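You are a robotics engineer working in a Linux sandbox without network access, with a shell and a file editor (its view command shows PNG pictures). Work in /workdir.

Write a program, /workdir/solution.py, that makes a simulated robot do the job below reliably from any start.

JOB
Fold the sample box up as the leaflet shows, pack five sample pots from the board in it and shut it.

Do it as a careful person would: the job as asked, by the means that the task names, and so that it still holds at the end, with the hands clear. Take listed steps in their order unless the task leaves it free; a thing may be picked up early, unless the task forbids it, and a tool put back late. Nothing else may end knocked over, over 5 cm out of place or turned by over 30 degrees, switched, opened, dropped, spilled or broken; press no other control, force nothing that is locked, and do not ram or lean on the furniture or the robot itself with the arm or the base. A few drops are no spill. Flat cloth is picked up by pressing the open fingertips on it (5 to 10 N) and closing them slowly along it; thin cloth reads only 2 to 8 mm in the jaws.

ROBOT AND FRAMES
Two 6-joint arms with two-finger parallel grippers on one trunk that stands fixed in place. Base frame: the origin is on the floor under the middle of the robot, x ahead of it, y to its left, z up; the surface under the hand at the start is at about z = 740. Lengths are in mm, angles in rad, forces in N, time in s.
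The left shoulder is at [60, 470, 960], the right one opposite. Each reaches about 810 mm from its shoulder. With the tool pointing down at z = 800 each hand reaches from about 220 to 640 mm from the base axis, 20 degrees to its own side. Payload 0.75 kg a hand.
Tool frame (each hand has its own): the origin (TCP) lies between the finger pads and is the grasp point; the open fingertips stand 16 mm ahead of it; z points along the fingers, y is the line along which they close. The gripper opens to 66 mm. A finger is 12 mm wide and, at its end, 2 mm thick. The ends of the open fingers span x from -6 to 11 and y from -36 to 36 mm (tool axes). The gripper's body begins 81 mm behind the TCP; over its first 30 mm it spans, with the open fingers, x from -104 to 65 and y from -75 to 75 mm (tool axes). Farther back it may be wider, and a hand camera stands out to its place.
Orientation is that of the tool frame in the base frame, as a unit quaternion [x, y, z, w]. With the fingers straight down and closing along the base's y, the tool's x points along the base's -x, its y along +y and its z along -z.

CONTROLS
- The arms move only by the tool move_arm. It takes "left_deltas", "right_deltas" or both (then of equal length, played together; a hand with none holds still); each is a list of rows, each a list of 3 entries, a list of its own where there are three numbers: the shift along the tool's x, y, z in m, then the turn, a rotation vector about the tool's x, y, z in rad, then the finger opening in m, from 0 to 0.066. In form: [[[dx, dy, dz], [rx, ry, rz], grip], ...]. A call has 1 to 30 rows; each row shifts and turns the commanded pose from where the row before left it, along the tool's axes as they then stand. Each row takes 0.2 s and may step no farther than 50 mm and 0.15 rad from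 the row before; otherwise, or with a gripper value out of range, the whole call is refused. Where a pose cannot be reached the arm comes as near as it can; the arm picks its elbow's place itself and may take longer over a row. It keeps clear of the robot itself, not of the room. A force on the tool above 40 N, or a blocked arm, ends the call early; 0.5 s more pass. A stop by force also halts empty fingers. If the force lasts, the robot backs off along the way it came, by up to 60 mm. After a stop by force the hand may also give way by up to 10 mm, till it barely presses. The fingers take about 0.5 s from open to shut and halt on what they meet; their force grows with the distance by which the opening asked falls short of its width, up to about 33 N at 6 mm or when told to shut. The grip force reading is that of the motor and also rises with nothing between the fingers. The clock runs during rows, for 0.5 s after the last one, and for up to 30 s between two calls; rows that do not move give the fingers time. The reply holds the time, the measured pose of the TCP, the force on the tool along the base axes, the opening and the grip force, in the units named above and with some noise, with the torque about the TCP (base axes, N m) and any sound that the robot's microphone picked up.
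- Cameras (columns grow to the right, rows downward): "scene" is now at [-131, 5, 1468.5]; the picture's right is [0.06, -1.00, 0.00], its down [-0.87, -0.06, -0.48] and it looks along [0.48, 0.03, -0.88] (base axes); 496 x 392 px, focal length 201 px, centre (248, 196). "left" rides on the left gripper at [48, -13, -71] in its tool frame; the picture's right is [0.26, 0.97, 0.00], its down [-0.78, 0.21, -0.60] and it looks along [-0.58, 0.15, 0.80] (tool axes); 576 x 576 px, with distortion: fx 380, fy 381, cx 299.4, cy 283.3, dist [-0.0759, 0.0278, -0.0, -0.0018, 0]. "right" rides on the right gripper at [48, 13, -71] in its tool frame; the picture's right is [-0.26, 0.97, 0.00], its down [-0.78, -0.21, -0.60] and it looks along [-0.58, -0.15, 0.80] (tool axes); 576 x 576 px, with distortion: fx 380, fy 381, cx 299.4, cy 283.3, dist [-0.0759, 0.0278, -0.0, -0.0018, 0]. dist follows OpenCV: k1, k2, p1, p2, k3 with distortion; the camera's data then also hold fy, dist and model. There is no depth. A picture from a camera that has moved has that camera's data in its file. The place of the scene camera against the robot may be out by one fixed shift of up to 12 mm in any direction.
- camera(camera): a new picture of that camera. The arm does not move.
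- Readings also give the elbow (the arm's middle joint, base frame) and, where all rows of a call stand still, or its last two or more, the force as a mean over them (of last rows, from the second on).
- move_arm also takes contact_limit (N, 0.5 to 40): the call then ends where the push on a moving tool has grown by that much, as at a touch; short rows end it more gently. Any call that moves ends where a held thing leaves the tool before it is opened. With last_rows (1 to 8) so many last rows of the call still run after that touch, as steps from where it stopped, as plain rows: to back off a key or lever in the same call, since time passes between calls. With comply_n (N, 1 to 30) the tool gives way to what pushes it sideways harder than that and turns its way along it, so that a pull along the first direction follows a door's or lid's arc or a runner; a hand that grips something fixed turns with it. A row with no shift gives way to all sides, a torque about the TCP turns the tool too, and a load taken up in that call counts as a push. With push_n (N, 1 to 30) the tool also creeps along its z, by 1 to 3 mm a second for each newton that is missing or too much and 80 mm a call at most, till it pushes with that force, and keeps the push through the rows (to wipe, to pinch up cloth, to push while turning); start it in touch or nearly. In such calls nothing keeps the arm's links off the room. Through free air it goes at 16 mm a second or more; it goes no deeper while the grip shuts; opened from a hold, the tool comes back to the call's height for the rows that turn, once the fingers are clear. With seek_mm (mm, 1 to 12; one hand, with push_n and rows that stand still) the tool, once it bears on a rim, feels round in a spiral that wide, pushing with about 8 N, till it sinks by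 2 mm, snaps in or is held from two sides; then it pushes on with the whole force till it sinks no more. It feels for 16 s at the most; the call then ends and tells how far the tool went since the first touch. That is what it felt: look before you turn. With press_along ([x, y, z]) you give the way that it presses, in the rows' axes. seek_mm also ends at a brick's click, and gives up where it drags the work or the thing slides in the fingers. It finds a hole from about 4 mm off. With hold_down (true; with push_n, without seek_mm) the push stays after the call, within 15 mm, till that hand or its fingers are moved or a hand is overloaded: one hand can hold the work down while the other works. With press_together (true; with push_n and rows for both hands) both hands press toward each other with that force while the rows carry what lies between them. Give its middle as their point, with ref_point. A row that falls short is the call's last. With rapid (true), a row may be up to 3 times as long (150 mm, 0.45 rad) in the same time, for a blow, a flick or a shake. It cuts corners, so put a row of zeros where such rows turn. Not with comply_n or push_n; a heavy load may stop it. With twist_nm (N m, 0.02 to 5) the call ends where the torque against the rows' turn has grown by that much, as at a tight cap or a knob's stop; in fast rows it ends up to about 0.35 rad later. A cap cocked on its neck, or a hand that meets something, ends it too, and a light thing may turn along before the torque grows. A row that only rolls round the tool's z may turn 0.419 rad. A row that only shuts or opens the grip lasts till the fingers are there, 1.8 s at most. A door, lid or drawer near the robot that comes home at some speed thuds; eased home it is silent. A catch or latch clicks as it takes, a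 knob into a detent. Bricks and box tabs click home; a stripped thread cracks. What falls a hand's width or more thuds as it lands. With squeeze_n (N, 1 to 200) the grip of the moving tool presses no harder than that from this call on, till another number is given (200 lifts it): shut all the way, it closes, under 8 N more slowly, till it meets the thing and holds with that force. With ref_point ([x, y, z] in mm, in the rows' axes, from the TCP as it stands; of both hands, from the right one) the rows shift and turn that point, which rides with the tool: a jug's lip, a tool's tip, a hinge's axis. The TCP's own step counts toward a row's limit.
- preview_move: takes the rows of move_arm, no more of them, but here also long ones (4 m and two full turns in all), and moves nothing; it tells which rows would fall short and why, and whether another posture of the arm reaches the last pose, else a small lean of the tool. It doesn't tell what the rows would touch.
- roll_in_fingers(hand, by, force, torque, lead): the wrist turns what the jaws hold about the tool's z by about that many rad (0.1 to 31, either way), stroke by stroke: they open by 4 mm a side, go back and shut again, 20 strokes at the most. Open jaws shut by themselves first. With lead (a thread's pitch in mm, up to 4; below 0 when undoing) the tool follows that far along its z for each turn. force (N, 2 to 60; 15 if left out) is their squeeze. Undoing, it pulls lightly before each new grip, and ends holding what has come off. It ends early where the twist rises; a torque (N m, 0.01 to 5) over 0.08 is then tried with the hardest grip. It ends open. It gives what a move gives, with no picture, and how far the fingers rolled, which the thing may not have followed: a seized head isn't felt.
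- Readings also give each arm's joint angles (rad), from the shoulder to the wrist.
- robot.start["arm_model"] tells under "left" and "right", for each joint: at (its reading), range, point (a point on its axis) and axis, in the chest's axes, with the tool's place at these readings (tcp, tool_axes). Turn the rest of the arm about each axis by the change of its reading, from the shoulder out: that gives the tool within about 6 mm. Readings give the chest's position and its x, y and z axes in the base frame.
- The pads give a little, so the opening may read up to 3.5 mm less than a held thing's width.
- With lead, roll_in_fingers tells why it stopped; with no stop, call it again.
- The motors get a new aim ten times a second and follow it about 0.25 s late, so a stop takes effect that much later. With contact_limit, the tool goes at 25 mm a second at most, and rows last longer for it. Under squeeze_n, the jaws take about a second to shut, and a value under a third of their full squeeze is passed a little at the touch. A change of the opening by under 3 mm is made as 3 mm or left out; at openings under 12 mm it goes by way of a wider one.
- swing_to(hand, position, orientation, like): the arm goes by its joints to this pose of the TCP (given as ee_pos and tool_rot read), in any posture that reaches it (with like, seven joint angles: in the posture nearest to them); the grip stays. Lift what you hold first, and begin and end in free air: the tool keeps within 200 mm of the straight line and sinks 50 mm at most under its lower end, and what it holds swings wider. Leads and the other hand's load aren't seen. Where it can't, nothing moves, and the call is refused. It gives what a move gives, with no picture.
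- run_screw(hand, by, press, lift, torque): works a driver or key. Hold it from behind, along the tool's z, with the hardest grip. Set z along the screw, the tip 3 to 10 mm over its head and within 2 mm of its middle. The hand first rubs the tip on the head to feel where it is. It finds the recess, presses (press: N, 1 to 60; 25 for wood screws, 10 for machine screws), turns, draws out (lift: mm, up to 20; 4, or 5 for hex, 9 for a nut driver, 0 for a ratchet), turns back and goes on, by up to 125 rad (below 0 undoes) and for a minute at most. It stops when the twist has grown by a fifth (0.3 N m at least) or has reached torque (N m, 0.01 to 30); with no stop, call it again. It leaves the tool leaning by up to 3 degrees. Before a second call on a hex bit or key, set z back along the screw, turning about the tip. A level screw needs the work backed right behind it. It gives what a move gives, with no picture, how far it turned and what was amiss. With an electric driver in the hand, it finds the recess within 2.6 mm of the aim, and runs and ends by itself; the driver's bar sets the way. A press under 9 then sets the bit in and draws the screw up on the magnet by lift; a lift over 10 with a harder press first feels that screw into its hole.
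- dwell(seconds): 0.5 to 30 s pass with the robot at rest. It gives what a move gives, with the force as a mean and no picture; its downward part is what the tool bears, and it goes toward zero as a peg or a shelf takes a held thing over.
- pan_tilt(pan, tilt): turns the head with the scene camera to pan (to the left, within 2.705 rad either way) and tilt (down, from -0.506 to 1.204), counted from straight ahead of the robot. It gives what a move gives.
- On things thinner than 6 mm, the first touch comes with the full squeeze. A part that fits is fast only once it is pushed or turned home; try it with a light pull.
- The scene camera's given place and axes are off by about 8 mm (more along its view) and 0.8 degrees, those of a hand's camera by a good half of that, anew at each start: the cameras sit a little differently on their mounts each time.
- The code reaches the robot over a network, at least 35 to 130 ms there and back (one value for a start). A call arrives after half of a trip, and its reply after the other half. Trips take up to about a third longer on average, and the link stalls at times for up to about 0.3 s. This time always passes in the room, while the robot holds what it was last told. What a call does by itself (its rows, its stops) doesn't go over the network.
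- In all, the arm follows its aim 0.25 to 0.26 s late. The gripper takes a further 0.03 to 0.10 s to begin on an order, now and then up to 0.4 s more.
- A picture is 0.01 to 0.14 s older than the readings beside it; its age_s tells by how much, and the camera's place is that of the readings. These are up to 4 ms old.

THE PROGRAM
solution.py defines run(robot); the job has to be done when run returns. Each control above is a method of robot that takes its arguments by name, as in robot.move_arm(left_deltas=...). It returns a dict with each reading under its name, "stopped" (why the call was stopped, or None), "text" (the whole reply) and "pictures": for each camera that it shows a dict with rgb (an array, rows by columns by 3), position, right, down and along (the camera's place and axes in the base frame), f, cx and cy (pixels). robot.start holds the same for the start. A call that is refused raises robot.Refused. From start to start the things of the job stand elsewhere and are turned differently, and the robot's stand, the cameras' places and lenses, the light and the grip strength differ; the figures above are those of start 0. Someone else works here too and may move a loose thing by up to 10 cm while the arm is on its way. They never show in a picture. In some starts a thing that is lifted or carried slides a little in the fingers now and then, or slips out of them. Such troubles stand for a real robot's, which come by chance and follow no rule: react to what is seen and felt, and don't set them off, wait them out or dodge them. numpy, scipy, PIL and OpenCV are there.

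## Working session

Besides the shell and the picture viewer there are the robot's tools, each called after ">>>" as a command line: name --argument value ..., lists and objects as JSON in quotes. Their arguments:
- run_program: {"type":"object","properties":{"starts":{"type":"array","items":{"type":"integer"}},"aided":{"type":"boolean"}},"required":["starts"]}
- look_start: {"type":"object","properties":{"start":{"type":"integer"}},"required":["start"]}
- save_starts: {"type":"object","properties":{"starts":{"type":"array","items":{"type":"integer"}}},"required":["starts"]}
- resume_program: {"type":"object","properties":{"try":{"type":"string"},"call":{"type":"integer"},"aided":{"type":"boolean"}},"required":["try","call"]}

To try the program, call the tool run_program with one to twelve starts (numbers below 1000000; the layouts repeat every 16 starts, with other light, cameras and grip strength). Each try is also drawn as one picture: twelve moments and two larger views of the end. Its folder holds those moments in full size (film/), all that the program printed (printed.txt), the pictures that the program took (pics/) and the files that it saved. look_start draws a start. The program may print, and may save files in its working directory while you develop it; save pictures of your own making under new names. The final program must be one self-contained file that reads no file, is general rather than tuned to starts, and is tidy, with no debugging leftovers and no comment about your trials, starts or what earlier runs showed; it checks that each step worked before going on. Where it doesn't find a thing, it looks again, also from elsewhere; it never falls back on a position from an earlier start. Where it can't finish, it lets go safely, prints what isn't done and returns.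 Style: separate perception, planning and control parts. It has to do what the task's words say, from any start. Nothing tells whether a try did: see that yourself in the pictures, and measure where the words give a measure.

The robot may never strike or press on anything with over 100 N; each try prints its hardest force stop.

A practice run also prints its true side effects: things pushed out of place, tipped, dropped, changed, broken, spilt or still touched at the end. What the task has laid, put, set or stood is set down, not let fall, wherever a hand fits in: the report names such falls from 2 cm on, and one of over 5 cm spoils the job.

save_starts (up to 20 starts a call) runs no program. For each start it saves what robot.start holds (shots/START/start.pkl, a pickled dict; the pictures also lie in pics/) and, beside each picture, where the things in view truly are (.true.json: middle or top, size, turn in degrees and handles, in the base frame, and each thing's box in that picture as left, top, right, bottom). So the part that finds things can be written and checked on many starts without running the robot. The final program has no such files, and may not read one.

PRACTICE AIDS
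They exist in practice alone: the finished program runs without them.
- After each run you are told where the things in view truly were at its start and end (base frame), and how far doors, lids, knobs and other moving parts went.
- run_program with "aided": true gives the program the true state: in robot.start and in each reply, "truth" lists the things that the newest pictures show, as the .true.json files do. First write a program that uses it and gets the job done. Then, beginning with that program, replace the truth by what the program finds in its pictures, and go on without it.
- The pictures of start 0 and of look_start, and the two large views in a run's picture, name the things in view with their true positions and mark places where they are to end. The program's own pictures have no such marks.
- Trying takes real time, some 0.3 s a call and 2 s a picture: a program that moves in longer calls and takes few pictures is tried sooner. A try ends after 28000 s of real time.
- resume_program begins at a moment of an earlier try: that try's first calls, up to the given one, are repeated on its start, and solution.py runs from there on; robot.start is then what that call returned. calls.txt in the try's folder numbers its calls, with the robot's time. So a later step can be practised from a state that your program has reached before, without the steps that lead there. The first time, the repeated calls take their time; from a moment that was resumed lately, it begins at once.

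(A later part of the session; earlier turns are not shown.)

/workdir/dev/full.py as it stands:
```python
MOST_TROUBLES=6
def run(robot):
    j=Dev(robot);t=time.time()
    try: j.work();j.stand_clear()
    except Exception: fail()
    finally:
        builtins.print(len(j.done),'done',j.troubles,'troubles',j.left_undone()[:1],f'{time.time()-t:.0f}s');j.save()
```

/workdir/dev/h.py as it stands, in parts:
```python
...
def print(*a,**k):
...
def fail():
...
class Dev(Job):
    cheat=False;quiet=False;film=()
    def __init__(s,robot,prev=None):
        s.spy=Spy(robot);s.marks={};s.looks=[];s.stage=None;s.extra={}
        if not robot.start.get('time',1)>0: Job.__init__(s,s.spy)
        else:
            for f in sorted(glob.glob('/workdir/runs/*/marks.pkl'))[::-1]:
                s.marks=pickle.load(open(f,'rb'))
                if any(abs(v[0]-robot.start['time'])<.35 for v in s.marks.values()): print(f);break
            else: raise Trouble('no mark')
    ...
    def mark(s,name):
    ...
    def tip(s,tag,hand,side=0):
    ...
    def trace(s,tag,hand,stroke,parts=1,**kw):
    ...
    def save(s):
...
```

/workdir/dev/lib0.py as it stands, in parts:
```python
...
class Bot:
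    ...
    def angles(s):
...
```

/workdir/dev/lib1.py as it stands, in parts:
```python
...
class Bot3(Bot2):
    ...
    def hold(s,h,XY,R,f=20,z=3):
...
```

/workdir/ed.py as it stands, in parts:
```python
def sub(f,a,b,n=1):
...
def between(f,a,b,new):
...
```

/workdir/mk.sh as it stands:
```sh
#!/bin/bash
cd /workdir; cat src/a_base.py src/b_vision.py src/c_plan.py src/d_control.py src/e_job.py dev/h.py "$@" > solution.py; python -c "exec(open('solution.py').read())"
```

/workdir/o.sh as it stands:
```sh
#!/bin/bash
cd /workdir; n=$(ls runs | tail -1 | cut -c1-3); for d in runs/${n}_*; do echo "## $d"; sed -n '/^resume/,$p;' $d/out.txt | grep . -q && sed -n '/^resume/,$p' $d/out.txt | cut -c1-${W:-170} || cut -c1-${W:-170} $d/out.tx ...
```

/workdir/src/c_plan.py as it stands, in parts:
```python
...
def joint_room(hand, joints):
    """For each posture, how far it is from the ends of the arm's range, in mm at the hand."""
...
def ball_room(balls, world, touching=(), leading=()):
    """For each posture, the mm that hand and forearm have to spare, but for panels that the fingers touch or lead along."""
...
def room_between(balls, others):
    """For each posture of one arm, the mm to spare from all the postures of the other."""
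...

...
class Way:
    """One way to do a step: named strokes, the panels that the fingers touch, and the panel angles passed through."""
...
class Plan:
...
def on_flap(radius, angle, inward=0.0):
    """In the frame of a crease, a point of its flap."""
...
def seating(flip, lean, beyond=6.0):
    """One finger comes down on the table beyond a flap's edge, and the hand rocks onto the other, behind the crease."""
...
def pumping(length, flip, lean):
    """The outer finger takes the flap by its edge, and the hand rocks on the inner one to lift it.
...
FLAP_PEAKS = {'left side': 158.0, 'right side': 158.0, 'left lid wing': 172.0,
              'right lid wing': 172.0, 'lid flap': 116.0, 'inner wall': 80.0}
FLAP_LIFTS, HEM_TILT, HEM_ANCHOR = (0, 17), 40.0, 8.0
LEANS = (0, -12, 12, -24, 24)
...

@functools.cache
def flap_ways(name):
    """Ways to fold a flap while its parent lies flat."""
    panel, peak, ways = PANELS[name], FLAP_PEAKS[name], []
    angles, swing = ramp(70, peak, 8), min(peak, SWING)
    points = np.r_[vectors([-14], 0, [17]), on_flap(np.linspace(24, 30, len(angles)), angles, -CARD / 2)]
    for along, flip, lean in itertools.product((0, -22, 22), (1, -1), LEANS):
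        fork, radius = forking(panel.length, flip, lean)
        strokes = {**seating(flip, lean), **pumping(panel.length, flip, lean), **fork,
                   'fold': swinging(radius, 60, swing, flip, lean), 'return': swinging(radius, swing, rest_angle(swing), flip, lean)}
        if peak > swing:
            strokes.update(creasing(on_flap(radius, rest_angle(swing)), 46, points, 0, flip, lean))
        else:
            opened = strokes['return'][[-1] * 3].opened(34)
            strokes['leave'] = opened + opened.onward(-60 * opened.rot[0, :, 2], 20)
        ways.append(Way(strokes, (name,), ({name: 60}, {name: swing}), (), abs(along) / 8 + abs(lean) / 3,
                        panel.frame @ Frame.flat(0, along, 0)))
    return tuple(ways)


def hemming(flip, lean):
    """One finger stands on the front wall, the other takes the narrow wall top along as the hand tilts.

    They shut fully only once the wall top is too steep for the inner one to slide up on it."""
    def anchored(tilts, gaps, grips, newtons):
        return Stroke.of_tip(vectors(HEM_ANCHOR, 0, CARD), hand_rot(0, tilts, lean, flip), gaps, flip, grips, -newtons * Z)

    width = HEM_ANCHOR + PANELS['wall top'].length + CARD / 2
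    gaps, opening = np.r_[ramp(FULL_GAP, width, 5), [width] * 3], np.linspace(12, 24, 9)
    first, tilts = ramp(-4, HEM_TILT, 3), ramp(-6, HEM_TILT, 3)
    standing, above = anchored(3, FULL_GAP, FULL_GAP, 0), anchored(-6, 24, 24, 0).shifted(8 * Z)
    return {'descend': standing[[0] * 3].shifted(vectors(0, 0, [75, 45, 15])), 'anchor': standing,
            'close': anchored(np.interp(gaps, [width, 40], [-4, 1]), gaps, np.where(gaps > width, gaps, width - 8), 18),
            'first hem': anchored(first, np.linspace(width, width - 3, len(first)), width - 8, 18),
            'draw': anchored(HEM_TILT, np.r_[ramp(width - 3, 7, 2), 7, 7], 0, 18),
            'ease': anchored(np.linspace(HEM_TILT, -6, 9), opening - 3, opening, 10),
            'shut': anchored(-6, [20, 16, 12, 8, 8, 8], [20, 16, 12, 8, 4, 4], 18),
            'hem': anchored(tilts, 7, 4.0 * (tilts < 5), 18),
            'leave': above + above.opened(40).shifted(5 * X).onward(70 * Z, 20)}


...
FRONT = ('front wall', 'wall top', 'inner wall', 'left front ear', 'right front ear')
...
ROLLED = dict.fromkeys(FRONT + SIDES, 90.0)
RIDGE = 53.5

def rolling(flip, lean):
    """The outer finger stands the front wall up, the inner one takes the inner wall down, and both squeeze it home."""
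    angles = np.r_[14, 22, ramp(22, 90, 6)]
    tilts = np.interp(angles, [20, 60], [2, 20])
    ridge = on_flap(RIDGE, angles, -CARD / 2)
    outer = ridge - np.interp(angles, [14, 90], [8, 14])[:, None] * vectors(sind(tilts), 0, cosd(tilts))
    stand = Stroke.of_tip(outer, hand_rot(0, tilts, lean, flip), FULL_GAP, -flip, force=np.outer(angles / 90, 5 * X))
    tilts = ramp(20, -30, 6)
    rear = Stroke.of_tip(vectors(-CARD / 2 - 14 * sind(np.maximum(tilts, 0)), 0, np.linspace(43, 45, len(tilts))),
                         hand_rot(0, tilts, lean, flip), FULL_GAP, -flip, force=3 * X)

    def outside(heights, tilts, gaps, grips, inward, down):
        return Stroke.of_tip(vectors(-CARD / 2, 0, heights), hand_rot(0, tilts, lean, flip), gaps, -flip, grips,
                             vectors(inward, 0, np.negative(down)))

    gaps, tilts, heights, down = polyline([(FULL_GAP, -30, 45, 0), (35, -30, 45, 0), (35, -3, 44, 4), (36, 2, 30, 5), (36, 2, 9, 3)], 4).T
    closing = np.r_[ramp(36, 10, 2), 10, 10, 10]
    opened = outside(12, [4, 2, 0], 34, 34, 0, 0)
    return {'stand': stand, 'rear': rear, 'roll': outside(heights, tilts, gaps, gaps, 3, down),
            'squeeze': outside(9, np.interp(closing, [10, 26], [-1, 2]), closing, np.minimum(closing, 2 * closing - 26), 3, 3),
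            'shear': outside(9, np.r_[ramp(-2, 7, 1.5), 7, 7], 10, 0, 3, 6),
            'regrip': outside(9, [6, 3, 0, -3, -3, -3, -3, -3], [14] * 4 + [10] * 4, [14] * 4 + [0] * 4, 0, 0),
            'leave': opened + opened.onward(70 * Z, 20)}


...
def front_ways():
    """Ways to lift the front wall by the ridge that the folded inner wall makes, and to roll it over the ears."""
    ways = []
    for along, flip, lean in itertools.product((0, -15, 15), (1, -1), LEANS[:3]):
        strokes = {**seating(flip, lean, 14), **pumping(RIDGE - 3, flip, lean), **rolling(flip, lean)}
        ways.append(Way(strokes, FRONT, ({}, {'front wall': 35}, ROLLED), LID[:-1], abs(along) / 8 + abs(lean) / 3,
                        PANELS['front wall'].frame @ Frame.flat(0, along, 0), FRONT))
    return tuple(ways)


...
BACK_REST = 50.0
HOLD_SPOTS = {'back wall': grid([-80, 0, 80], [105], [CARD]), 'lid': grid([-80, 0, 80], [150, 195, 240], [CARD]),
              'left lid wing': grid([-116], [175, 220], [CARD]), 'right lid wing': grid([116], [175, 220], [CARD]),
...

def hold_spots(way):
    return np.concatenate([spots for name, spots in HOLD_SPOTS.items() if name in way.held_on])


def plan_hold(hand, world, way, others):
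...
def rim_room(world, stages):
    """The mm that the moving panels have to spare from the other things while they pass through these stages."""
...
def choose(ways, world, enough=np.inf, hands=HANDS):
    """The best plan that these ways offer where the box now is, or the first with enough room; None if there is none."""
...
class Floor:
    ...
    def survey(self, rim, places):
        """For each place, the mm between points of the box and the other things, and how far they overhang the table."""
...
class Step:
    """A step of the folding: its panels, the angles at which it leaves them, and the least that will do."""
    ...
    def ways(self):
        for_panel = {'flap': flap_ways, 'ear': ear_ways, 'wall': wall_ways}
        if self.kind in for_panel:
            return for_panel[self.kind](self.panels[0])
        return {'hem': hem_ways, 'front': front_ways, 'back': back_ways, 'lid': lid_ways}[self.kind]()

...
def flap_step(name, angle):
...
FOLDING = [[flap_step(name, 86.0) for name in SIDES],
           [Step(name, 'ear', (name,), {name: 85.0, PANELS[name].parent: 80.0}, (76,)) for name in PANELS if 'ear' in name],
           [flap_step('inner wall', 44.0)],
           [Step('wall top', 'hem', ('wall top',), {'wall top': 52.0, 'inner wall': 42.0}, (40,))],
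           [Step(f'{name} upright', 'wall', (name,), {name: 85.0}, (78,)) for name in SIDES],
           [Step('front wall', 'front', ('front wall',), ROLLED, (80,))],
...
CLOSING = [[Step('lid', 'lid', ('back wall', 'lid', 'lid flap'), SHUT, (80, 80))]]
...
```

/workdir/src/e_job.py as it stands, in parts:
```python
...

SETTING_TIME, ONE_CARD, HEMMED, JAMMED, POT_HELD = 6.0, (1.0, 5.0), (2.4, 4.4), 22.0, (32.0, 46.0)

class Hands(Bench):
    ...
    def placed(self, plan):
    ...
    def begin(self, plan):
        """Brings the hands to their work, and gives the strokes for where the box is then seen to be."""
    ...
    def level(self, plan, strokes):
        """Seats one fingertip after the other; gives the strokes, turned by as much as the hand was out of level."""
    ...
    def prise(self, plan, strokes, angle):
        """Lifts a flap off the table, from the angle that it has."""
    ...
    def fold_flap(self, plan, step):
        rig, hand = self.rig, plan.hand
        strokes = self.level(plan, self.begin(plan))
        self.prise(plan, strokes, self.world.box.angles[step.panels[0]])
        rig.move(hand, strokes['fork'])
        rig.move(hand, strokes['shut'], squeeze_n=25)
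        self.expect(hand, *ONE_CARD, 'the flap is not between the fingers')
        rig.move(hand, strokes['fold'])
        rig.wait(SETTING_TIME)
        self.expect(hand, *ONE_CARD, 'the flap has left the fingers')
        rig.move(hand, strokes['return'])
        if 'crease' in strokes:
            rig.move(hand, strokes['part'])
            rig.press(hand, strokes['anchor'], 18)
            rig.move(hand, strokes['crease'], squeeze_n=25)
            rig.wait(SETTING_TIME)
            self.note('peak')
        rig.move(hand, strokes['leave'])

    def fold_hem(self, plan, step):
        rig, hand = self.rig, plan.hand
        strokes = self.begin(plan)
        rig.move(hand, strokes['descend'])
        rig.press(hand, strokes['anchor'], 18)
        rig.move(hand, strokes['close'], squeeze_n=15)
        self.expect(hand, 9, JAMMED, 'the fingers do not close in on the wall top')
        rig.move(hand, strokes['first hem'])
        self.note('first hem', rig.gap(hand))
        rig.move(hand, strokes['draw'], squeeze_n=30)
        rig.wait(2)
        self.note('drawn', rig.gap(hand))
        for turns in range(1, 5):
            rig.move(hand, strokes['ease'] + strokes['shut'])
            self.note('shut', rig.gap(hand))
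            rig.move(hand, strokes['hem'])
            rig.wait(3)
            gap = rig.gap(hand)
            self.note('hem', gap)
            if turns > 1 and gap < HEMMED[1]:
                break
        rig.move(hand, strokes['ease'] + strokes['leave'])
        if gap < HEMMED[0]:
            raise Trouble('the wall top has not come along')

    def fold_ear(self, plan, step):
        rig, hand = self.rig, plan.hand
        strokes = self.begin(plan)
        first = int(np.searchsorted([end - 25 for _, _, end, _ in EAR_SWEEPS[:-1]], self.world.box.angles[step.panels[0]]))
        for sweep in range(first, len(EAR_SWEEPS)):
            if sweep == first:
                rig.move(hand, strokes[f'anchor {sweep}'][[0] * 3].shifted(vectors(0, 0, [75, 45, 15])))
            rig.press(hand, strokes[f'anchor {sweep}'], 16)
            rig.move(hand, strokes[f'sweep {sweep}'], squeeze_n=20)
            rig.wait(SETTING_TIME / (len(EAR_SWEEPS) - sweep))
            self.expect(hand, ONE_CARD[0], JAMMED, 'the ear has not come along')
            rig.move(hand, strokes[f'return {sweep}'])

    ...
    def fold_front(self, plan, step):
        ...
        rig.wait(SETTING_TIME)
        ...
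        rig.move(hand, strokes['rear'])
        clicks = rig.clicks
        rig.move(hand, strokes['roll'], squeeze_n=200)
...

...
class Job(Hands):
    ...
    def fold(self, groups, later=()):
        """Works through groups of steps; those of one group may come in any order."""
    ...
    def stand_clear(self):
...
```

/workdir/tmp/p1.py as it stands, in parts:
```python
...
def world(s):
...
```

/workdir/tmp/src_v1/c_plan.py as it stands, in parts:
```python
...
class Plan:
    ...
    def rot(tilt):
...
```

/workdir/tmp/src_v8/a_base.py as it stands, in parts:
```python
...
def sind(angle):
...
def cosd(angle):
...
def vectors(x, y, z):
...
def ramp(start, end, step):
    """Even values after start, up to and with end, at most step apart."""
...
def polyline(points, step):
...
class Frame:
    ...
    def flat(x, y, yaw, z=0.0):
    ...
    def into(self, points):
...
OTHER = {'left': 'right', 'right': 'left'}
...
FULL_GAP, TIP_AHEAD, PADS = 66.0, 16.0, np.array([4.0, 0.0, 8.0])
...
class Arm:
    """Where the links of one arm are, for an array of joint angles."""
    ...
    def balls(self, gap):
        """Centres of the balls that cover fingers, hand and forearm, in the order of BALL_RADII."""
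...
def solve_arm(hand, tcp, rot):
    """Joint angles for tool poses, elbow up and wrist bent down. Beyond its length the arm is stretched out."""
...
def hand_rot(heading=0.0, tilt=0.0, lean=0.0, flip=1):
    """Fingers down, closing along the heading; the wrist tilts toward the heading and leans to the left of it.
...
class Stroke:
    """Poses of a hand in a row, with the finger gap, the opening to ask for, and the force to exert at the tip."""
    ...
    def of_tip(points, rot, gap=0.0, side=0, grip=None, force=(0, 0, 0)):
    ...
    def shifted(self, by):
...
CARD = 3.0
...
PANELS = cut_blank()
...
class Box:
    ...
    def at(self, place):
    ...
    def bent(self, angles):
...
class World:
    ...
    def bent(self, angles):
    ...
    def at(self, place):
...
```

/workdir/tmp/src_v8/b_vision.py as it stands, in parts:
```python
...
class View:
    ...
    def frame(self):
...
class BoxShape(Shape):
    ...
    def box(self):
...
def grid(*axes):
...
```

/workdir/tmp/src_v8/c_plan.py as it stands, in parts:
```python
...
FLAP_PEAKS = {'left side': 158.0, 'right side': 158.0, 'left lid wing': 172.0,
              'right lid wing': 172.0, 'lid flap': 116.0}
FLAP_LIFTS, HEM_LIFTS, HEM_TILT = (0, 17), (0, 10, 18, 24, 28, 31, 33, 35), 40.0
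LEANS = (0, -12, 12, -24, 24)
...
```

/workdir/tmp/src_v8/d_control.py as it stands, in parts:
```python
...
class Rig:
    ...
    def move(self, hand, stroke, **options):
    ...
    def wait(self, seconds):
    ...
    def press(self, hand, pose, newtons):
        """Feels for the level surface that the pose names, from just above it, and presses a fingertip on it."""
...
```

```bash
cd /workdir && cat ed.py tmp/p3.py; cp -r src tmp/src_v9; cat mont.py
```

```text
def sub(f,a,b,n=1):
    f={'A':'src/a_base.py','B':'src/b_vision.py','C':'src/c_plan.py','D':'src/d_control.py','J':'src/e_job.py','H':'dev/h.py'}.get(f,f)
    s=open(f).read(); assert s.count(a)>=1,(f,a); assert n==0 or s.count(a)==1,('many',f,a); open(f,'w').write(s.replace(a,b))
def between(f,a,b,new):
    f={'A':'src/a_base.py','B':'src/b_vision.py','C':'src/c_plan.py','D':'src/d_control.py','J':'src/e_job.py','H':'dev/h.py'}.get(f,f)
    s=open(f).read(); assert s.count(a)==1,(f,a,s.count(a)); i=s.index(a); j=s.index(b,i+1); open(f,'w').write(s[:i]+new+s[j:])
exec(open('tmp/p1.py').read().split("if __name__")[0])
def simulate(s,verbose=True):
    w=world(s);todo=[list(g) for g in FOLDING+CLOSING];out=[];t0=time.time();moved=False
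    while todo:
        plans=[(choose(st.ways,w,AMPLE-5),st) for st in todo[0]]
        ok=[(p,st) for p,st in plans if p and (p.merit>=GOOD_ROOM or moved)]
        if ok:
            p,st=max(ok,key=lambda e:e[0].merit);w=w.bent(st.result);todo[0].remove(st);moved=False
            out.append(f"{''.join(x[0] for x in st.name.split()).upper()}{p.hand[0]}{p.merit:.0f}")
            if not todo[0]: todo.pop(0)
            continue
        if moved: out.append('STUCK');break
        path=plan_station(w,todo);moved=True
        if path is None: out.append('NOSTATION '+todo[0][0].name);break
        legs=''
        while len(path)>1:
            p,part=plan_slide(w,path)
            if not p: legs+='X';break
            legs+=p.hand[0];w=w.at(part[-1]);path=path[len(part)-1:]
        out.append(f"->({w.box.x:.0f},{w.box.y:.0f},{wrap(w.box.yaw):.0f}){legs}")
    print(s,' '.join(out),f'{time.time()-t0:.0f}s',flush=True)
if __name__=='__main__':
    for s in eval(sys.argv[1]): simulate(s)
import cv2,numpy as np,glob,sys
def mont(ims,cols,scale=1.0,out='tmp/a.png'):
    H=max(i.shape[0] for i in ims);W=max(i.shape[1] for i in ims)
    ims=[np.pad(i,((0,H-i.shape[0]),(0,W-i.shape[1]),(0,0))) for i in ims]
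    while len(ims)%cols: ims.append(ims[0]*0)
    g=np.vstack([np.hstack(ims[i:i+cols]) for i in range(0,len(ims),cols)])
    if scale!=1: g=cv2.resize(g,None,fx=scale,fy=scale,interpolation=cv2.INTER_AREA if scale<1 else cv2.INTER_CUBIC)
    cv2.imwrite(out,g)
if __name__=='__main__':
    # mont.py run pattern slice cols scale
    run=glob.glob(f'runs/{int(sys.argv[1]):03d}_*')[0]
    fs=sorted(glob.glob(f'{run}/pics/*{sys.argv[2]}.png'))
    fs=eval('fs['+sys.argv[3]+']') if ':' in sys.argv[3] else [fs[int(i)] for i in sys.argv[3].split(',')]
    ims=[]
    for f in fs:
        im=cv2.imread(f)
        if 'scene' in f:
            im=cv2.resize(im[60:300,110:390],(576,494),interpolation=cv2.INTER_CUBIC)
        else: im=im[::-1,::-1].copy()
        im=(255*(im/255.)**0.75).astype(np.uint8)
        cv2.putText(im,f.split('/')[-1][:-4],(5,25),0,0.8,(0,255,255),2); ims.append(im)
    mont(ims,int(sys.argv[4]),float(sys.argv[5]))
```

```bash
cd /workdir && cat > tmp/e.py <<'EOF'
from ed import *
between('C','def hemming(flip, lean):','@functools.cache\ndef ear_ways','''@functools.cache
def edge_ways():
    """Ways to bend the edge of the inner wall up, far enough for a fingertip to get under it."""
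    ways, length = [], PANELS['wall top'].length + PANELS['inner wall'].length + 2
    for along, flip, lean in itertools.product((0, -18, 18), (1, -1), LEANS):
        strokes = {**seating(flip, lean), **pumping(length, flip, lean)}
        strokes['leave'] = strokes['descend'][3::-1]
        ways.append(Way(strokes, ('inner wall',), ({'inner wall': 45},), (), abs(along) / 8 + abs(lean) / 3,
                        PANELS['wall top'].frame @ Frame.flat(2, along, 0)))
    return tuple(ways)


''')
between('C','RIDGE = 53.5','    def outside(heights','''

def on_inner_wall(wall, top, inner, along):
    """In the frame of the front wall's crease, a point on the outside of the inner wall, so far from its own crease."""
    return (on_flap(PANELS['front wall'].length, wall) + on_flap(PANELS['wall top'].length, wall + top)
            + on_flap(along, wall + top + inner, -CARD / 2) - CARD * Z)


def raising(flip, lean, tilt):
    """The outer finger goes under the bent edge, stands the front wall up, and takes the wall top over.

    It pushes close to the root of the inner wall, as farther out the inner wall would fold instead."""
    def outer(points, tilts, force=(0, 0, 0)):
        return Stroke.of_tip(points, hand_rot(0, tilts, lean, flip), FULL_GAP, -flip, force=force)

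    walls, tops = np.r_[12, ramp(12, 90, 5)], ramp(8, 92, 7)
    under = polyline([(-112, 0, 3), (-87, 0, 3), on_inner_wall(12, 8, 25, 27)], 7)[:-1]
    rise = outer(np.r_[under, on_inner_wall(walls, 8, 25, np.interp(walls, [12, 80], [27, 11]))],
                 np.r_[[tilt] * len(under), np.interp(walls, [12, 90], [tilt, -30])])
    over = outer(on_inner_wall(90, tops, 28, 11), np.interp(tops, [8, 92], [-30, -20]), 10 * vectors(cosd(tops + 28), 0, -sind(tops + 28)))
    back = outer(polyline([over.tip[-1], (8, 0, 66), (-12, 0, 74), (-40, 0, 62), (-50, 0, 42), (-46, 0, 26)], 9)[1:], -30)
    return {'descend': rise[[0] * 4].shifted(vectors(0, 0, [85, 55, 28, 10])), 'feel': rise[0].shifted(-3 * Z),
            'stand': rise, 'over': over, 'back': back}


def rolling(flip, lean):
    """The outer finger backs the front wall, the inner one takes the inner wall down, and both squeeze it home."""
    walls = ramp(25, 90, 7)
    rear = Stroke.of_tip(on_flap(np.interp(walls, [25, 60], [50, 43.5]), walls, -CARD / 2), hand_rot(0, -30, lean, flip), FULL_GAP, -flip,
                         force=np.outer(walls / 90, 3 * X))

''')
sub('C',"return {'stand': stand, 'rear': rear,","return {'rear': rear,")
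between('C','''    """Ways to lift the front wall by the ridge''','''    return tuple(ways)''','''    """Ways to raise the front wall and to roll it over the ears."""
    ways = []
    for along, flip, lean, tilt in itertools.product((0, -18, 18), (1, -1), LEANS[:3], (-45, -36)):
        ways.append(Way({**raising(flip, lean, tilt), **rolling(flip, lean)}, FRONT, ({}, {'front wall': 45}, {'front wall': 90}, ROLLED),
                        ('base',), abs(along) / 8 + abs(lean) / 3 + (tilt + 45) / 3,
                        PANELS['front wall'].frame @ Frame.flat(0, along, 0), FRONT))
''')
between('C',"HOLD_SPOTS = {",'\n\n\ndef hold_spots',"""HOLD_SPOTS = {'base': grid([-60, -30, 0, 30, 60], [20, 38], [CARD]), 'wall top': grid([-80, -40, 0, 40, 80], [-70.5], [52.4])}""")
sub('C',"return {'hem': hem_ways,","return {'edge': edge_ways,")
sub('C','''           [flap_step('inner wall', 44.0)],
           [Step('wall top', 'hem', ('wall top',), {'wall top': 52.0, 'inner wall': 42.0}, (40,))],
''','''           [Step('inner wall edge', 'edge', ('inner wall',), {'wall top': 3.0, 'inner wall': 20.0}, (10,))],
''')
sub('C',"""'lid flap': 116.0, 'inner wall': 80.0}
FLAP_LIFTS, HEM_TILT, HEM_ANCHOR = (0, 17), 40.0, 8.0""","""'lid flap': 116.0}
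FLAP_LIFTS = (0, 17)""")
between('J','    def fold_hem(self','    def fold_ear(self','''    def fold_edge(self, plan, step):
        strokes = self.level(plan, self.begin(plan))
        self.prise(plan, strokes, self.world.box.angles['wall top'] + self.world.box.angles['inner wall'])
        self.rig.move(plan.hand, strokes['leave'])

''')
between('J','''        strokes = self.level(plan, self.begin(plan))
        self.prise(plan, strokes, self.world.box.angles['front wall'])''','''        clicks = rig.clicks''','''        strokes = self.begin(plan)
        rig.move(hand, strokes['descend'])
        rig.press(hand, strokes['feel'], 8)
        self.trace('stand', hand, strokes['stand'], 5)
        self.trace('over', hand, strokes['over'], 4)
        rig.wait(SETTING_TIME)
        self.trace('back', hand, strokes['back'], 2)
        self.trace('rear', hand, strokes['rear'], 1)
''')
sub('J','SETTING_TIME, ONE_CARD, HEMMED, JAMMED, POT_HELD = 6.0, (1.0, 5.0), (2.4, 4.4), 22.0, (32.0, 46.0)','SETTING_TIME, ONE_CARD, JAMMED, POT_HELD = 6.0, (1.0, 5.0), 22.0, (32.0, 46.0)')
EOF
python - <<'EOF'
exec(open('tmp/e.py').read())
EOF
./mk.sh dev/full.py; cat tmp/p1.py | head -20; (python tmp/p3.py "range(0,8)" > tmp/o1.txt 2>&1 & python tmp/p3.py "range(8,16)" > tmp/o2.txt 2>&1; wait; cat tmp/o1.txt tmp/o2.txt)
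```

```text
import sys,time,pickle,glob,os;sys.path.insert(0,".")
exec("".join(open(f).read() for f in sorted(glob.glob("src/*.py"))+["dev/h.py"]));LOUD=True
np.set_printoptions(precision=1,suppress=True,linewidth=220)
LAY={0:((409,206,-19),(406,-205,165),(708,427,-76)),1:((315,136,-98),(330,-199,145),(676,545,-96)),2:((295,114,-119),(416,-249,178),(566,495,-96)),3:((341,211,-88),(363,-107,33),(662,630,-77)),4:((350,170,-4),(315,-234,143),(640,505,-81)),5:((301,221,27),(315,-125,27),(699,527,-90)),6:((370,232,-65),(452,-57,191),(797,637,-88)),7:((404,277,-96),(434,-72,242),(731,660,-104)),8:((294,197,-63),(433,-136,-59),(639,567,-77)),9:((344,172,-68),(388,-141,200),(719,583,-94)),10:((326,103,-29),(395,-186,-57),(667,433,-78)),11:((327,128,-80),(329,-161,64),(562,531,-85)),12:((336,204,-102),(472,-112,147),(714,558,-84)),13:((304,292,-96),(328,-103,153),(552,618,-98)),14:((338,290,-123),(374,-125,-82),(632,615,-95)),15:((381,261,-51),(479,-145,147),(760,600,-85))}
def world(s):
    b,bo,lf=LAY[s];F=on_table(bo)
    return World(Box(*b),np.array(bo,float),np.array(lf,float),[F.out([x,y,9]) for x,y in ((-40,-85),(-40,0),(-40,85),(40,43),(40,-43))])
if __name__=='__main__':
  t=time.time();flap_ways('left side');print(time.time()-t)
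  for s in LAY:
    w=world(s);t=time.time();o=[]
    for n in ('left side','right side'):
        p=choose(flap_ways(n),w);o.append(p and (p.hand,round(p.merit),p.way.cost))
    print(s,o,round(time.time()-t,2))
0 ->(289,248,-19)l RSl16 ->(394,308,56)l LSl20 RBEl20 LFEl20 RFEl18 LBEl8 IWEl10 LSUl20 RSUl20 ->(334,113,141)l FWl4 ->(604,98,46)l LLWl20 LFl16 RLWl13 ->(349,143,-34)l BWl16 Ll20 21s
1 ->(399,214,-98)l LSl20 RSl10 RFEl20 RBEl20 LBEl20 LFEl20 ->(444,169,-118)l IWEl20 LSUl20 RSUl20 ->(489,49,-143)l FWl-3 ->(624,94,67)ll LLWl16 RLWl13 LFl13 ->(429,109,12)l BWl8 Ll20 18s
2 LSl20 ->(385,159,-109)l RSl11 RBEl20 LFEl20 ->(400,129,-104)l RFEl20 LBEl13 ->(370,174,-149)l IWEl9 RSUl16 LSUl13 ->(355,174,-149)l FWl4 RLWl10 ->(310,384,176)l LLWl20 LFl16 ->(325,159,6)ll BWl19 Ll19 13s
3 LSl16 RSl10 RBEl20 LBEl20 ->(461,151,-103)l RFEl20 LFEl20 IWEl20 LSUl20 RSUl16 ->(491,76,-138)l FWl-3 ->(626,241,87)ll RLWl20 LLWl17 LFl16 ->(401,136,-53)l BWl20 Ll11 12s
4 ->(296,230,-4)l RSl16 ->(401,170,-104)lrl LSl20 RFEl20 LFEl20 LBEl20 RBEl17 ->(416,110,-144)l IWEl20 LSUl20 RSUl20 ->(416,110,-144) FWl3 LFr9 ->(326,230,-139)l RLWl16 LLWl8 ->(521,-55,-149)lr BWr9 Lr14 21s
5 RSl20 ->(376,236,87)l LSl17 RFEl20 LFEl20 LBEl15 RBEl9 IWEl16 LSUl20 RSUl20 ->(301,131,107)l FWl5 ->(601,86,52)l LLWl20 RLWl12 LFl10 ->(316,176,-13)l BWl10 Ll15 14s
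6 ->(400,340,-65)l LSl18 RSl14 RFEl20 RBEl20 LBEl20 LFEl11 ->(400,340,-10)l IWEl20 RSUl20 LSUl10 ->(310,160,110)l FWl2 ->(520,340,55)l RLWl17 LLWl16 LFl10 ->(325,175,-15)l BWl10 Ll14 13s
7 LSl20 RSl17 RFEl20 RBEl20 LFEl20 LBEl20 ->(509,172,-96)l IWEl20 LSUl20 RSUl13 ->(329,217,134)l FWl0 ->(509,442,129)l LLWl16 LFl13 RLWl13 ->(329,172,-26)l BWl9 Ll18 13s
8 ->(288,245,-63)l RSl13 ->(393,290,62)l LSl20 RFEl20 RBEl20 LFEl20 LBEl9 IWEl10 LSUl20 RSUl20 ->(333,215,147)l FWl4 ->(588,95,67)l RLWl20 LLWl17 LFl12 ->(333,155,-28)l BWl11 Ll20 14s
9 ->(308,274,-68)l RSl16 ->(413,199,-133)l LSl20 RFEl20 RBEl20 LFEl20 LBEl20 IWEl16 LSUl20 RSUl20 ->(503,79,-143)l FWl-2 ->(653,229,82)ll RLWl20 LLWl17 LFl16 ->(323,154,2)l BWl17 Ll20 12s
10 ->(296,85,-29)l RSr12 ->(401,205,-134)rl LSl17 RBEl20 LFEl20 LBEl20 RFEl15 IWEl16 LSUl20 RSUl20 ->(521,70,-139)l FWl-3 ->(491,85,31)ll LFl16 RLWl9 ->(341,85,-44)l LLWl16 BWl10 ->(341,85,6)l Ll14 16s
11 ->(381,128,-80)l LSl19 ->(396,143,-130)l RSl20 LFEl20 LBEl20 RBEl11 RFEl10 IWEl15 RSUl20 LSUl18 ->(441,128,-140)l FWl0 ->(501,23,50)lr LFl10 ->(501,158,60)l RLWl16 LLWl10 ->(306,173,-5)l BWl11 Ll10 15s
12 LSl20 ->(471,324,-147)l RSl20 RFEl20 RBEl20 LFEl20 LBEl20 IWEl20 LSUl20 RSUl20 ->(336,204,148)l FWl2 ->(606,99,58)l LLWl20 RLWl20 LFl10 ->(321,159,-12)l BWl10 Ll20 16s
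13 ->(358,256,-96)l RSl20 ->(403,196,-76)l LSl11 RFEl20 RBEl20 LBEl20 LFEl12 ->(463,151,-111)l IWEl20 LSUl20 RSUl20 ->(523,76,-141)l FWl-3 ->(583,271,94)lll LLWl20 RLWl14 ->(313,151,-1)ll LFl15 BWl15 Ll10 17s
14 LSl17 ->(428,185,-123)l RSl20 RFEl20 LFEl20 LBEl20 RBEl14 IWEl16 LSUl20 RSUl20 ->(323,110,112)l FWl2 ->(518,245,52)l LLWl16 LFl13 RLWl13 ->(308,185,2)l BWl12 Ll13 16s
15 LSl9 ->(426,306,-151)l RSl17 RFEl20 RBEl20 LFEl20 LBEl20 IWEl18 LSUl20 RSUl20 ->(381,96,129)l FWl4 ->(531,306,54)l RLWl20 LLWl17 LFl15 ->(366,141,-31)l BWl11 Ll19 18s
```

```bash
cd /workdir && cat > dev/x12.py <<'EOF'
MOST_TROUBLES=2
def run(robot):
    j=Dev(robot)
    try:
        if j.world is None: j.survey();j.mark('survey')
        j.fold(FOLDING[:5],FOLDING[5:]+CLOSING);j.stand_clear()
    except Exception: fail()
    finally: j.save()
EOF
./mk.sh dev/x12.py; ls runs | tail -3; cat > tmp/p6.py <<'EOF'
exec(open('tmp/p1.py').read().split("if __name__")[0])
for s,pl in ((0,(334,113,141)),(1,(489,49,-143)),(7,(329,217,134))):
    w=world(s).at(pl)
    for g in FOLDING[:4]:
        for st in g: w=w.bent(st.result)
    p=choose(front_ways(),w);way=p.way;path=way.outline.placed(w.box.frame);J=solve_arm(p.hand,path.tcp,path.rot);balls=Arm(p.hand,J).balls(path.gap)
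    print(s,p.merit,way.cost,'joint',joint_room(p.hand,J).min(),'ball',[ball_room(balls,w.bent(x),way.touching,way.leading).min() for x in way.stages],'rim',rim_room(w,way.stages))
    o=OTHER[p.hand];Jh=solve_arm(o,p.hold.tcp,p.hold.rot);hb=Arm(o,Jh).balls(0.)
    print('  hold',w.box.frame.into(p.hold.tip),np.degrees(np.arccos(-p.hold.rot[0,2,2])),'joint',joint_room(o,Jh),'ball',ball_room(hb,w,way.held_on),'between',room_between(balls,hb))
EOF
python tmp/p6.py
```

```text
092_start9
093_start0
094_start0
0 4.013997699720633 0.0 joint 57.11047388405155 ball [np.float64(25.497474683058158), np.float64(25.497474683058158), np.float64(25.497474683058158), np.float64(25.497474683058158)] rim 19.56380122578895
  hold [[-0. 38.  3.]] 29.999999999999993 joint [12.9] ball [28.] between [134.3 134.3 140.  147.7 152.8 155.5 155.4 117.3  72.   20.6  17.7  11.6   7.7   9.2  14.7  29.2  57.5  67.9  64.8  51.2  38.4  26.6  26.6  45.2   9.7   6.3   7.3  11.9  18.6  21.4  20.7  16.8  11.4   8.2   8.7  18.2
  24.4  24.4   4.    9.2   7.6  14.3]
1 -2.762816686033574 6.25 joint 19.103113136045664 ball [np.float64(22.760698600998126), np.float64(22.760698600998126), np.float64(22.760698600998126), np.float64(22.760698600998126)] rim 50.4639085554121
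  hold [[30. 20.  3.]] 29.999999999999993 joint [29.7] ball [7.] between [126.9 126.9 121.5 121.6 124.3 127.5 126.6  95.8  61.   16.5  14.6  10.8   6.7   3.5  12.2  23.4  53.1  62.7  59.4  47.   34.9  23.2  23.2  46.3  18.1  15.7  16.6  18.4  19.9  20.9  20.7  19.9  19.9  19.4  19.2  19.8
  21.9  21.9  12.8  16.9  16.5  21. ]
7 0.20692339292604345 0.0 joint 51.37834405677921 ball [np.float64(25.497474683058385), np.float64(25.497474683058385), np.float64(25.497474683058385), np.float64(25.497474683058385)] rim 16.5629175344352
  hold [[ 0. 38.  3.]] 42.0 joint [4.8] ball [7.9] between [161.3 161.3 160.3 163.5 165.5 162.7 163.4 131.3  88.8  38.1  35.2  28.8  20.8  15.3  30.7  47.7  80.3  88.   84.5  71.6  58.4  44.8  44.8  70.6  17.4   5.9   6.7  11.1  17.8  20.7  20.   15.9  12.6  11.2  10.6  17.5
  23.8  23.8   4.1   8.7  17.6  40.6]
```

>>> resume_program --try "089_start1" --call 207 --aided true

```text
start 1: the program ran to its end; ended at 551 s after 3 calls; force stops 0; side effects: none; picture: runs/095_start1/film.png
truly, at the start (base frame, mm): sample box middle [315.0, 136.0, 741.0], turned -98.0 degrees; sample pot middle [314.0, -292.0, 761.0], turned -177.0 degrees; sample box inside top [316.0, 135.0, 743.0], turned -98.0 degrees; sample pot middle [412.0, -152.0, 761.0], turned 115.0 degrees; sample pot middle [322.0, -141.0, 761.0], turned 132.0 degrees; sample pot middle [363.0, -222.0, 761.0], turned 149.0 degrees; sample pot middle [273.0, -211.0, 761.0], turned 166.0 degrees; sample box right side middle [297.0, 11.0, 741.0], turned to 0.0 degrees (shut 90.0, open 0.0); sample box right back ear middle [395.0, -3.0, 741.0], turned to 0.0 degrees (shut 90.0, open 0.0); sample box back wall middle [413.0, 122.0, 741.0], turned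 to -0.0 degrees (shut 90.0, open 0.0); sample box right lid wing middle [492.0, -6.0, 741.0], turned to 0.0 degrees (shut 90.0, open 0.0); sample box lid middle [505.0, 109.0, 741.0], turned to 0.0 degrees (shut 90.0, open 0.0); sample box front wall middle [217.0, 149.0, 741.0], turned to -0.0 degrees (shut 90.0, open 0.0); board middle [330.0, -199.0, 744.0], turned 145.0 degrees; sample box left side middle [332.0, 260.0, 741.0], turned to 0.0 degrees (shut 90.0, open 0.0); sample box left back ear middle [429.0, 247.0, 741.0], turned to 0.0 degrees (shut 90.0, open 0.0)
truly, at the end (base frame, mm): sample box middle [405.0, 176.0, 742.0], turned -147.0 degrees; sample pot middle [314.0, -292.0, 761.0], turned -177.0 degrees; sample box inside top [406.0, 175.0, 743.0], turned -147.0 degrees; sample pot middle [412.0, -152.0, 761.0], turned 115.0 degrees; sample pot middle [322.0, -141.0, 761.0], turned 132.0 degrees; sample pot middle [363.0, -222.0, 761.0], turned 149.0 degrees; sample pot middle [273.0, -211.0, 761.0], turned 166.0 degrees; sample box inner wall middle [322.0, 305.0, 742.0], turned to -0.0 degrees (shut 90.0, open 0.0); sample box wall top middle [336.0, 282.0, 742.0], turned to 0.2 degrees (shut 90.0, open 0.0); sample box front wall middle [352.0, 259.0, 742.0], turned to 0.0 degrees (shut 90.0, open 0.0); sample box right front ear middle [301.0, 198.0, 769.0], turned to 82.6 degrees (shut 90.0, open 0.0); sample box right side middle [317.0, 119.0, 766.0], turned to 83.5 degrees (shut 90.0, open 0.0); sample box left side middle [494.0, 233.0, 766.0], turned to 80.1 degrees (shut 90.0, open 0.0); sample box right back ear middle [379.0, 74.0, 769.0], turned to 86.9 degrees (shut 90.0, open 0.0); sample box left back ear middle [511.0, 157.0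, 770.0], turned to 84.1 degrees (shut 90.0, open 0.0); sample box back wall middle [459.0, 93.0, 742.0], turned to 0.0 degrees (shut 90.0, open 0.0)
truly, parts that move: sample box right side turns from 90 (shut) to 0 (open) degrees: 0 at the start, 0 to 144.8 on the way, 83.5 at the end; sample box right back ear turns from 90 (shut) to 0 (open) degrees: 0 at the start, -19.5 to 148 on the way, 86.9 at the end; sample box back wall turns from 90 (shut) to 0 (open) degrees: -0 at the start, -0.5 to 0.1 on the way, 0 at the end; sample box right lid wing turns from 90 (shut) to 0 (open) degrees: 0 at the start, 0 to 0.2 on the way, 0.2 at the end; sample box lid turns from 90 (shut) to 0 (open) degrees: 0 at the start, 0 to 0.2 on the way, -0 at the end; sample box front wall turns from 90 (shut) to 0 (open) degrees: -0 at the start, -0 to 0.2 on the way, 0 at the end; sample box left side turns from 90 (shut) to 0 (open) degrees: 0 at the start, 0 to 147.7 on the way, 80.1 at the end; sample box left back ear turns from 90 (shut) to 0 (open) degrees: 0 at the start, -27.5 to 142.5 on the way, 84.1 at the end
Traceback (most recent call last): | File "solution.py", line 2224, in fold_edge | File "solution.py", line 2154, in begin | File "solution.py", line 2141, in confirm | AttributeError: 'Dev' object has no attribute 'false_alarm'
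```

```bash
cd /workdir && python - <<'EOF'
from ed import *
sub('H','cheat=False;quiet=False;film=()','cheat=False;quiet=False;film=();false_alarm=False')
EOF
./mk.sh dev/x12.py
```

```text
(no output)
```

>>> resume_program --try "089_start1" --call 207 --aided true

```text
start 1: the program ran to its end; ended at 975 s after 175 calls; force stops 0; side effects: none; picture: runs/096_start1/film.png
truly, at the start (base frame, mm): sample box middle [315.0, 136.0, 741.0], turned -98.0 degrees; sample pot middle [314.0, -292.0, 761.0], turned -177.0 degrees; sample box inside top [316.0, 135.0, 743.0], turned -98.0 degrees; sample pot middle [412.0, -152.0, 761.0], turned 115.0 degrees; sample pot middle [322.0, -141.0, 761.0], turned 132.0 degrees; sample pot middle [363.0, -222.0, 761.0], turned 149.0 degrees; sample pot middle [273.0, -211.0, 761.0], turned 166.0 degrees; sample box right side middle [297.0, 11.0, 741.0], turned to 0.0 degrees (shut 90.0, open 0.0); sample box right back ear middle [395.0, -3.0, 741.0], turned to 0.0 degrees (shut 90.0, open 0.0); sample box back wall middle [413.0, 122.0, 741.0], turned to -0.0 degrees (shut 90.0, open 0.0); sample box right lid wing middle [492.0, -6.0, 741.0], turned to 0.0 degrees (shut 90.0, open 0.0); sample box lid middle [505.0, 109.0, 741.0], turned to 0.0 degrees (shut 90.0, open 0.0); sample box front wall middle [217.0, 149.0, 741.0], turned to -0.0 degrees (shut 90.0, open 0.0); board middle [330.0, -199.0, 744.0], turned 145.0 degrees; sample box left side middle [332.0, 260.0, 741.0], turned to 0.0 degrees (shut 90.0, open 0.0); sample box left back ear middle [429.0, 247.0, 741.0], turned to 0.0 degrees (shut 90.0, open 0.0)
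truly, at the end (base frame, mm): sample box middle [334.0, 204.0, 741.0], turned 142.0 degrees; sample pot middle [314.0, -292.0, 761.0], turned -177.0 degrees; sample box inside top [333.0, 203.0, 743.0], turned 142.0 degrees; sample pot middle [412.0, -152.0, 761.0], turned 115.0 degrees; sample pot middle [322.0, -141.0, 761.0], turned 132.0 degrees; sample pot middle [363.0, -222.0, 761.0], turned 149.0 degrees; sample pot middle [273.0, -211.0, 761.0], turned 166.0 degrees; board middle [330.0, -199.0, 744.0], turned 145.0 degrees; sample box right front ear middle [322.0, 308.0, 768.0], turned to 83.5 degrees (shut 90.0, open 0.0); sample box right side middle [253.0, 268.0, 766.0], turned to 85.3 degrees (shut 90.0, open 0.0); sample box inner wall middle [391.0, 277.0, 802.0], turned to 81.8 degrees (shut 90.0, open 0.0); sample box wall top middle [401.0, 288.0, 782.0], turned to 0.9 degrees (shut 90.0, open 0.0)
truly, parts that move: sample box right side turns from 90 (shut) to 0 (open) degrees: 0 at the start, 0 to 90.3 on the way, 85.3 at the end; sample box right back ear turns from 90 (shut) to 0 (open) degrees: 0 at the start, 0 to 86.9 on the way, 86.7 at the end; sample box back wall turns from 90 (shut) to 0 (open) degrees: -0 at the start, -0.1 to 24.7 on the way, 5.6 at the end; sample box right lid wing turns from 90 (shut) to 0 (open) degrees: 0 at the start, 0 to 0.6 on the way, 0.6 at the end; sample box lid turns from 90 (shut) to 0 (open) degrees: 0 at the start, -0.6 to 0 on the way, -0.6 at the end; sample box front wall turns from 90 (shut) to 0 (open) degrees: -0 at the start, -0.1 to 90.1 on the way, 50.8 at the end; sample box left side turns from 90 (shut) to 0 (open) degrees: 0 at the start, 0 to 90.2 on the way, 87.2 at the end; sample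 box left back ear turns from 90 (shut) to 0 (open) degrees: 0 at the start, 0 to 84.1 on the way, 83.5 at the end
```

```bash
cd /workdir && X="fit " ./o.sh
```

```text
## runs/096_start1
resume before inner wall edge 545.6 545.6
  plan inner wall edge left 16 4.0
== before inner wall edge' call 207 t 546 405,176,-147 RS:84 RFE:83 RBE:87 LS:80 LFE:86 LBE:84
   seat 1.0 | 405,176,-147 
   rock -3.6 -6.9 | 405,176,-147 WT:10 IW:34
   rock -3.2 -4.5 | 406,176,-147 WT:9 IW:52
== inner wall edge call 226 t 586 405,176,-147 WT:1 IW:24
  plan left side upright left 20 0.0
== before left side upright call 226 t 586 405,176,-147 
   the wall is no 1.7 | 404,175,-147 
== left side upright call 235 t 607 404,172,-147 LS:87
  plan right side upright left 20 0.0
== before right side upright call 235 t 607 404,172,-147 
   the wall is no 1.9 | 403,172,-147 RS:80
== right side upright call 244 t 628 407,172,-147 RS:86
   station [ 480.    36.2 -141.9] | 407,172,-147 
   the wall is no 1.7 | 408,173,-147 LS:81
  plan front wall left -3 6.25
== before front wall call 255 t 660 482,38,-141 LS:87
   stand [ -18. -159.    9.] err [-0.7 -1.2 -2. ] F [-1. -1. -3.] 65.9 | 484,40,-141 
   stand [ -18. -145.   37.] err [-1.4 -3.4 -5. ] F [-1. -1. -3.] 65.9 | 484,40,-141 FW:10 WT:5 IW:33
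   stand [ -18. -122.   58.] err [-1.7 -4.1 -4. ] F [ 2. -9.  2.] 65.9 | 484,40,-141 FW:23 WT:12 IW:50
   stand [-18. -96.  67.] err [-2.1 -1.7 -0.3] F [ 1. -8.  4.] 65.9 | 484,40,-141 FW:44 IW:61
   stand [-18. -68.  68.] err [-2.3 -0.8  1.2] F [ 1. -7.  5.] 65.9 | 484,40,-141 RS:84 RFE:85 FW:65 IW:69
   over [-18. -62.  64.] err [-2.1 -1.2 -5.3] F [-0. -6.  5.] 65.9 | 484,40,-141 IW:91
   over [-18. -58.  59.] err [-2.3 -3.2 -6.4] F [ 1. -6.  8.] 65.7 | 484,40,-141 RS:86 FW:67 IW:102
   over [-18. -57.  53.] err [-2.4 -2.4 -3.9] F [ 1. -6. 12.] 65.5 | 484,40,-141 RS:90 RFE:88 FW:70 IW:108 LS:90 LFE:88
   over [-18. -57.  46.] err [-2.2 -1.3  2.2] F [ 1. -6. 17.] 65.5 | 484,40,-141 
   back [ -18. -100.   68.] err [ 0.3 -0.2 -0.9] F [-2.  6. -2.] 65.9 | 485,41,-141 RS:86 RFE:83 FW:41 WT:3 IW:73 LFE:86
   back [ -18. -120.   26.] err [ 1.1 -0.1 -1.9] F [ 1. -4.  2.] 65.9 | 485,41,-141 FW:40 IW:65
   rear [-18. -75.  45.] err [-1.6 -0.4 -0.5] F [ 2. -8.  2.] 65.9 | 485,41,-141 RS:84 RFE:89 FW:86 LS:87 LFE:89
   STOP 279 move_arm stopped in row 26 (left hand): the held thing left the tool; the commanded pose is now the
   rolled | 485,41,-141 RS:88 FW:84 WT:5 IW:121
   squeezed 35.7 | 478,47,-139 WT:2 IW:123
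   sheared 34.2 | 479,47,-139 FW:87 IW:129 LS:90
   sheared 33.4 | 480,49,-140 WT:0
   sheared 33.4 | 480,50,-141 
   sheared 33.4 | 479,50,-141 
   sheared 33.2 | 479,51,-141 
   sheared 33.4 | 479,51,-141 
      293 move_arm l [456.4 107.7 762.8] F[-9.  8.  5.] g33.4 8
      294 move_arm l [452.6 108.5 762.9] F[ 13. -11.  -7.] g35.9 8
      295 move_arm l [448.1 111.  771.4] F[ 1. -0. -1.] g36.5 8
   STOP 295 move_arm stopped in row 8 (left hand): the arm was blocked; the commanded pose is now the measured 
   TROUBLE the left hand was stopped: stopped in row 8 (left hand): the arm was blocked; the commanded pose is now the measured one | 474,55,-138 FW:85 WT:3 IW:123 BW:2 L
   found 78.0 | 488,34,-139 RS:85 RFE:84 FW:49 IW:77 BW:-0 LFE:86
   station [ 334.4  209.6 -219.4] | 488,34,-139 
   the wall is no 1.7 | 486,31,-139 LS:90
  plan front wall left 3 0.0
== before front wall' call 322 t 829 335,211,141 LS:87
   stand [  -0. -159.    9.] err [ 0.3 -0.9 -0.6] F [-4. -2. -3.] 65.7 | 334,210,141 
   stand [   0. -145.   37.] err [-0.1 -1.4 -0.7] F [-4. -4. -2.] 65.7 | 334,210,141 
   stand [   0. -122.   58.] err [ 0.1 -1.2 -0.6] F [-5. -3. -2.] 65.7 | 334,210,141 
   stand [  0. -96.  67.] err [ 1.1 -1.6 -0.6] F [-5. -2. -1.] 65.7 | 334,210,141 
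   stand [  0. -68.  68.] err [ 0.9 -3.5 -0.3] F [-4. -2. -2.] 65.9 | 334,210,141 FW:58 IW:82
   over [ -0. -62.  64.] err [ 1.7  9.5 -4.3] F [-4. -1. -0.] 65.7 | 334,210,141 RFE:86 FW:71 IW:97
   over [  0. -58.  59.] err [ 2.3  2.4 -3.7] F [-5. -1.  2.] 65.5 | 334,210,141 FW:67 IW:107
   over [  0. -57.  53.] err [2.1 0.  1.6] F [ 3.  1. 14.] 64.8 | 334,210,141 
   over [ -0. -57.  46.] err [ 1.9 -2.8  3.6] F [ 6.  4. 27.] 63.8 | 334,210,141 RS:90 RFE:88 FW:63 WT:6 IW:114 LS:90
   back [   0. -100.   68.] err [-0.  -0.1 -0.4] F [3. 2. 1.] 65.7 | 334,209,141 RS:86 RFE:84 FW:49 WT:2 IW:77 LS:87
   back [   0. -120.   26.] err [ 0.5 -1.2 -0.5] F [-1. -1.  1.] 65.7 | 334,209,141 FW:47
   rear [ -0. -76.  45.] err [ 0.4 -0.6 -0.1] F [-4. -4. -2.] 65.9 | 334,209,141 RS:84 RFE:87 FW:76
   rolled | 334,209,141 RS:88 RFE:89 FW:88 WT:6 IW:127
   squeezed 33.6 | 334,209,141 WT:4 IW:129
   sheared 30.6 | 334,209,141 FW:89 WT:2 IW:136 LS:89
   sheared 30.6 | 337,210,142 
   sheared 30.2 | 338,211,142 
   sheared 30.2 | 338,211,142 
   sheared 30.2 | 338,211,142 
   sheared 30.0 | 339,211,142 
   TROUBLE the tabs have not clicked | 342,213,141 RS:85 RFE:84 FW:54 IW:95 BW:13 LS:87
   found 114.0 | 334,204,142 FW:51 IW:82 BW:6
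== front wall call 381 t 968 334,204,142 
```

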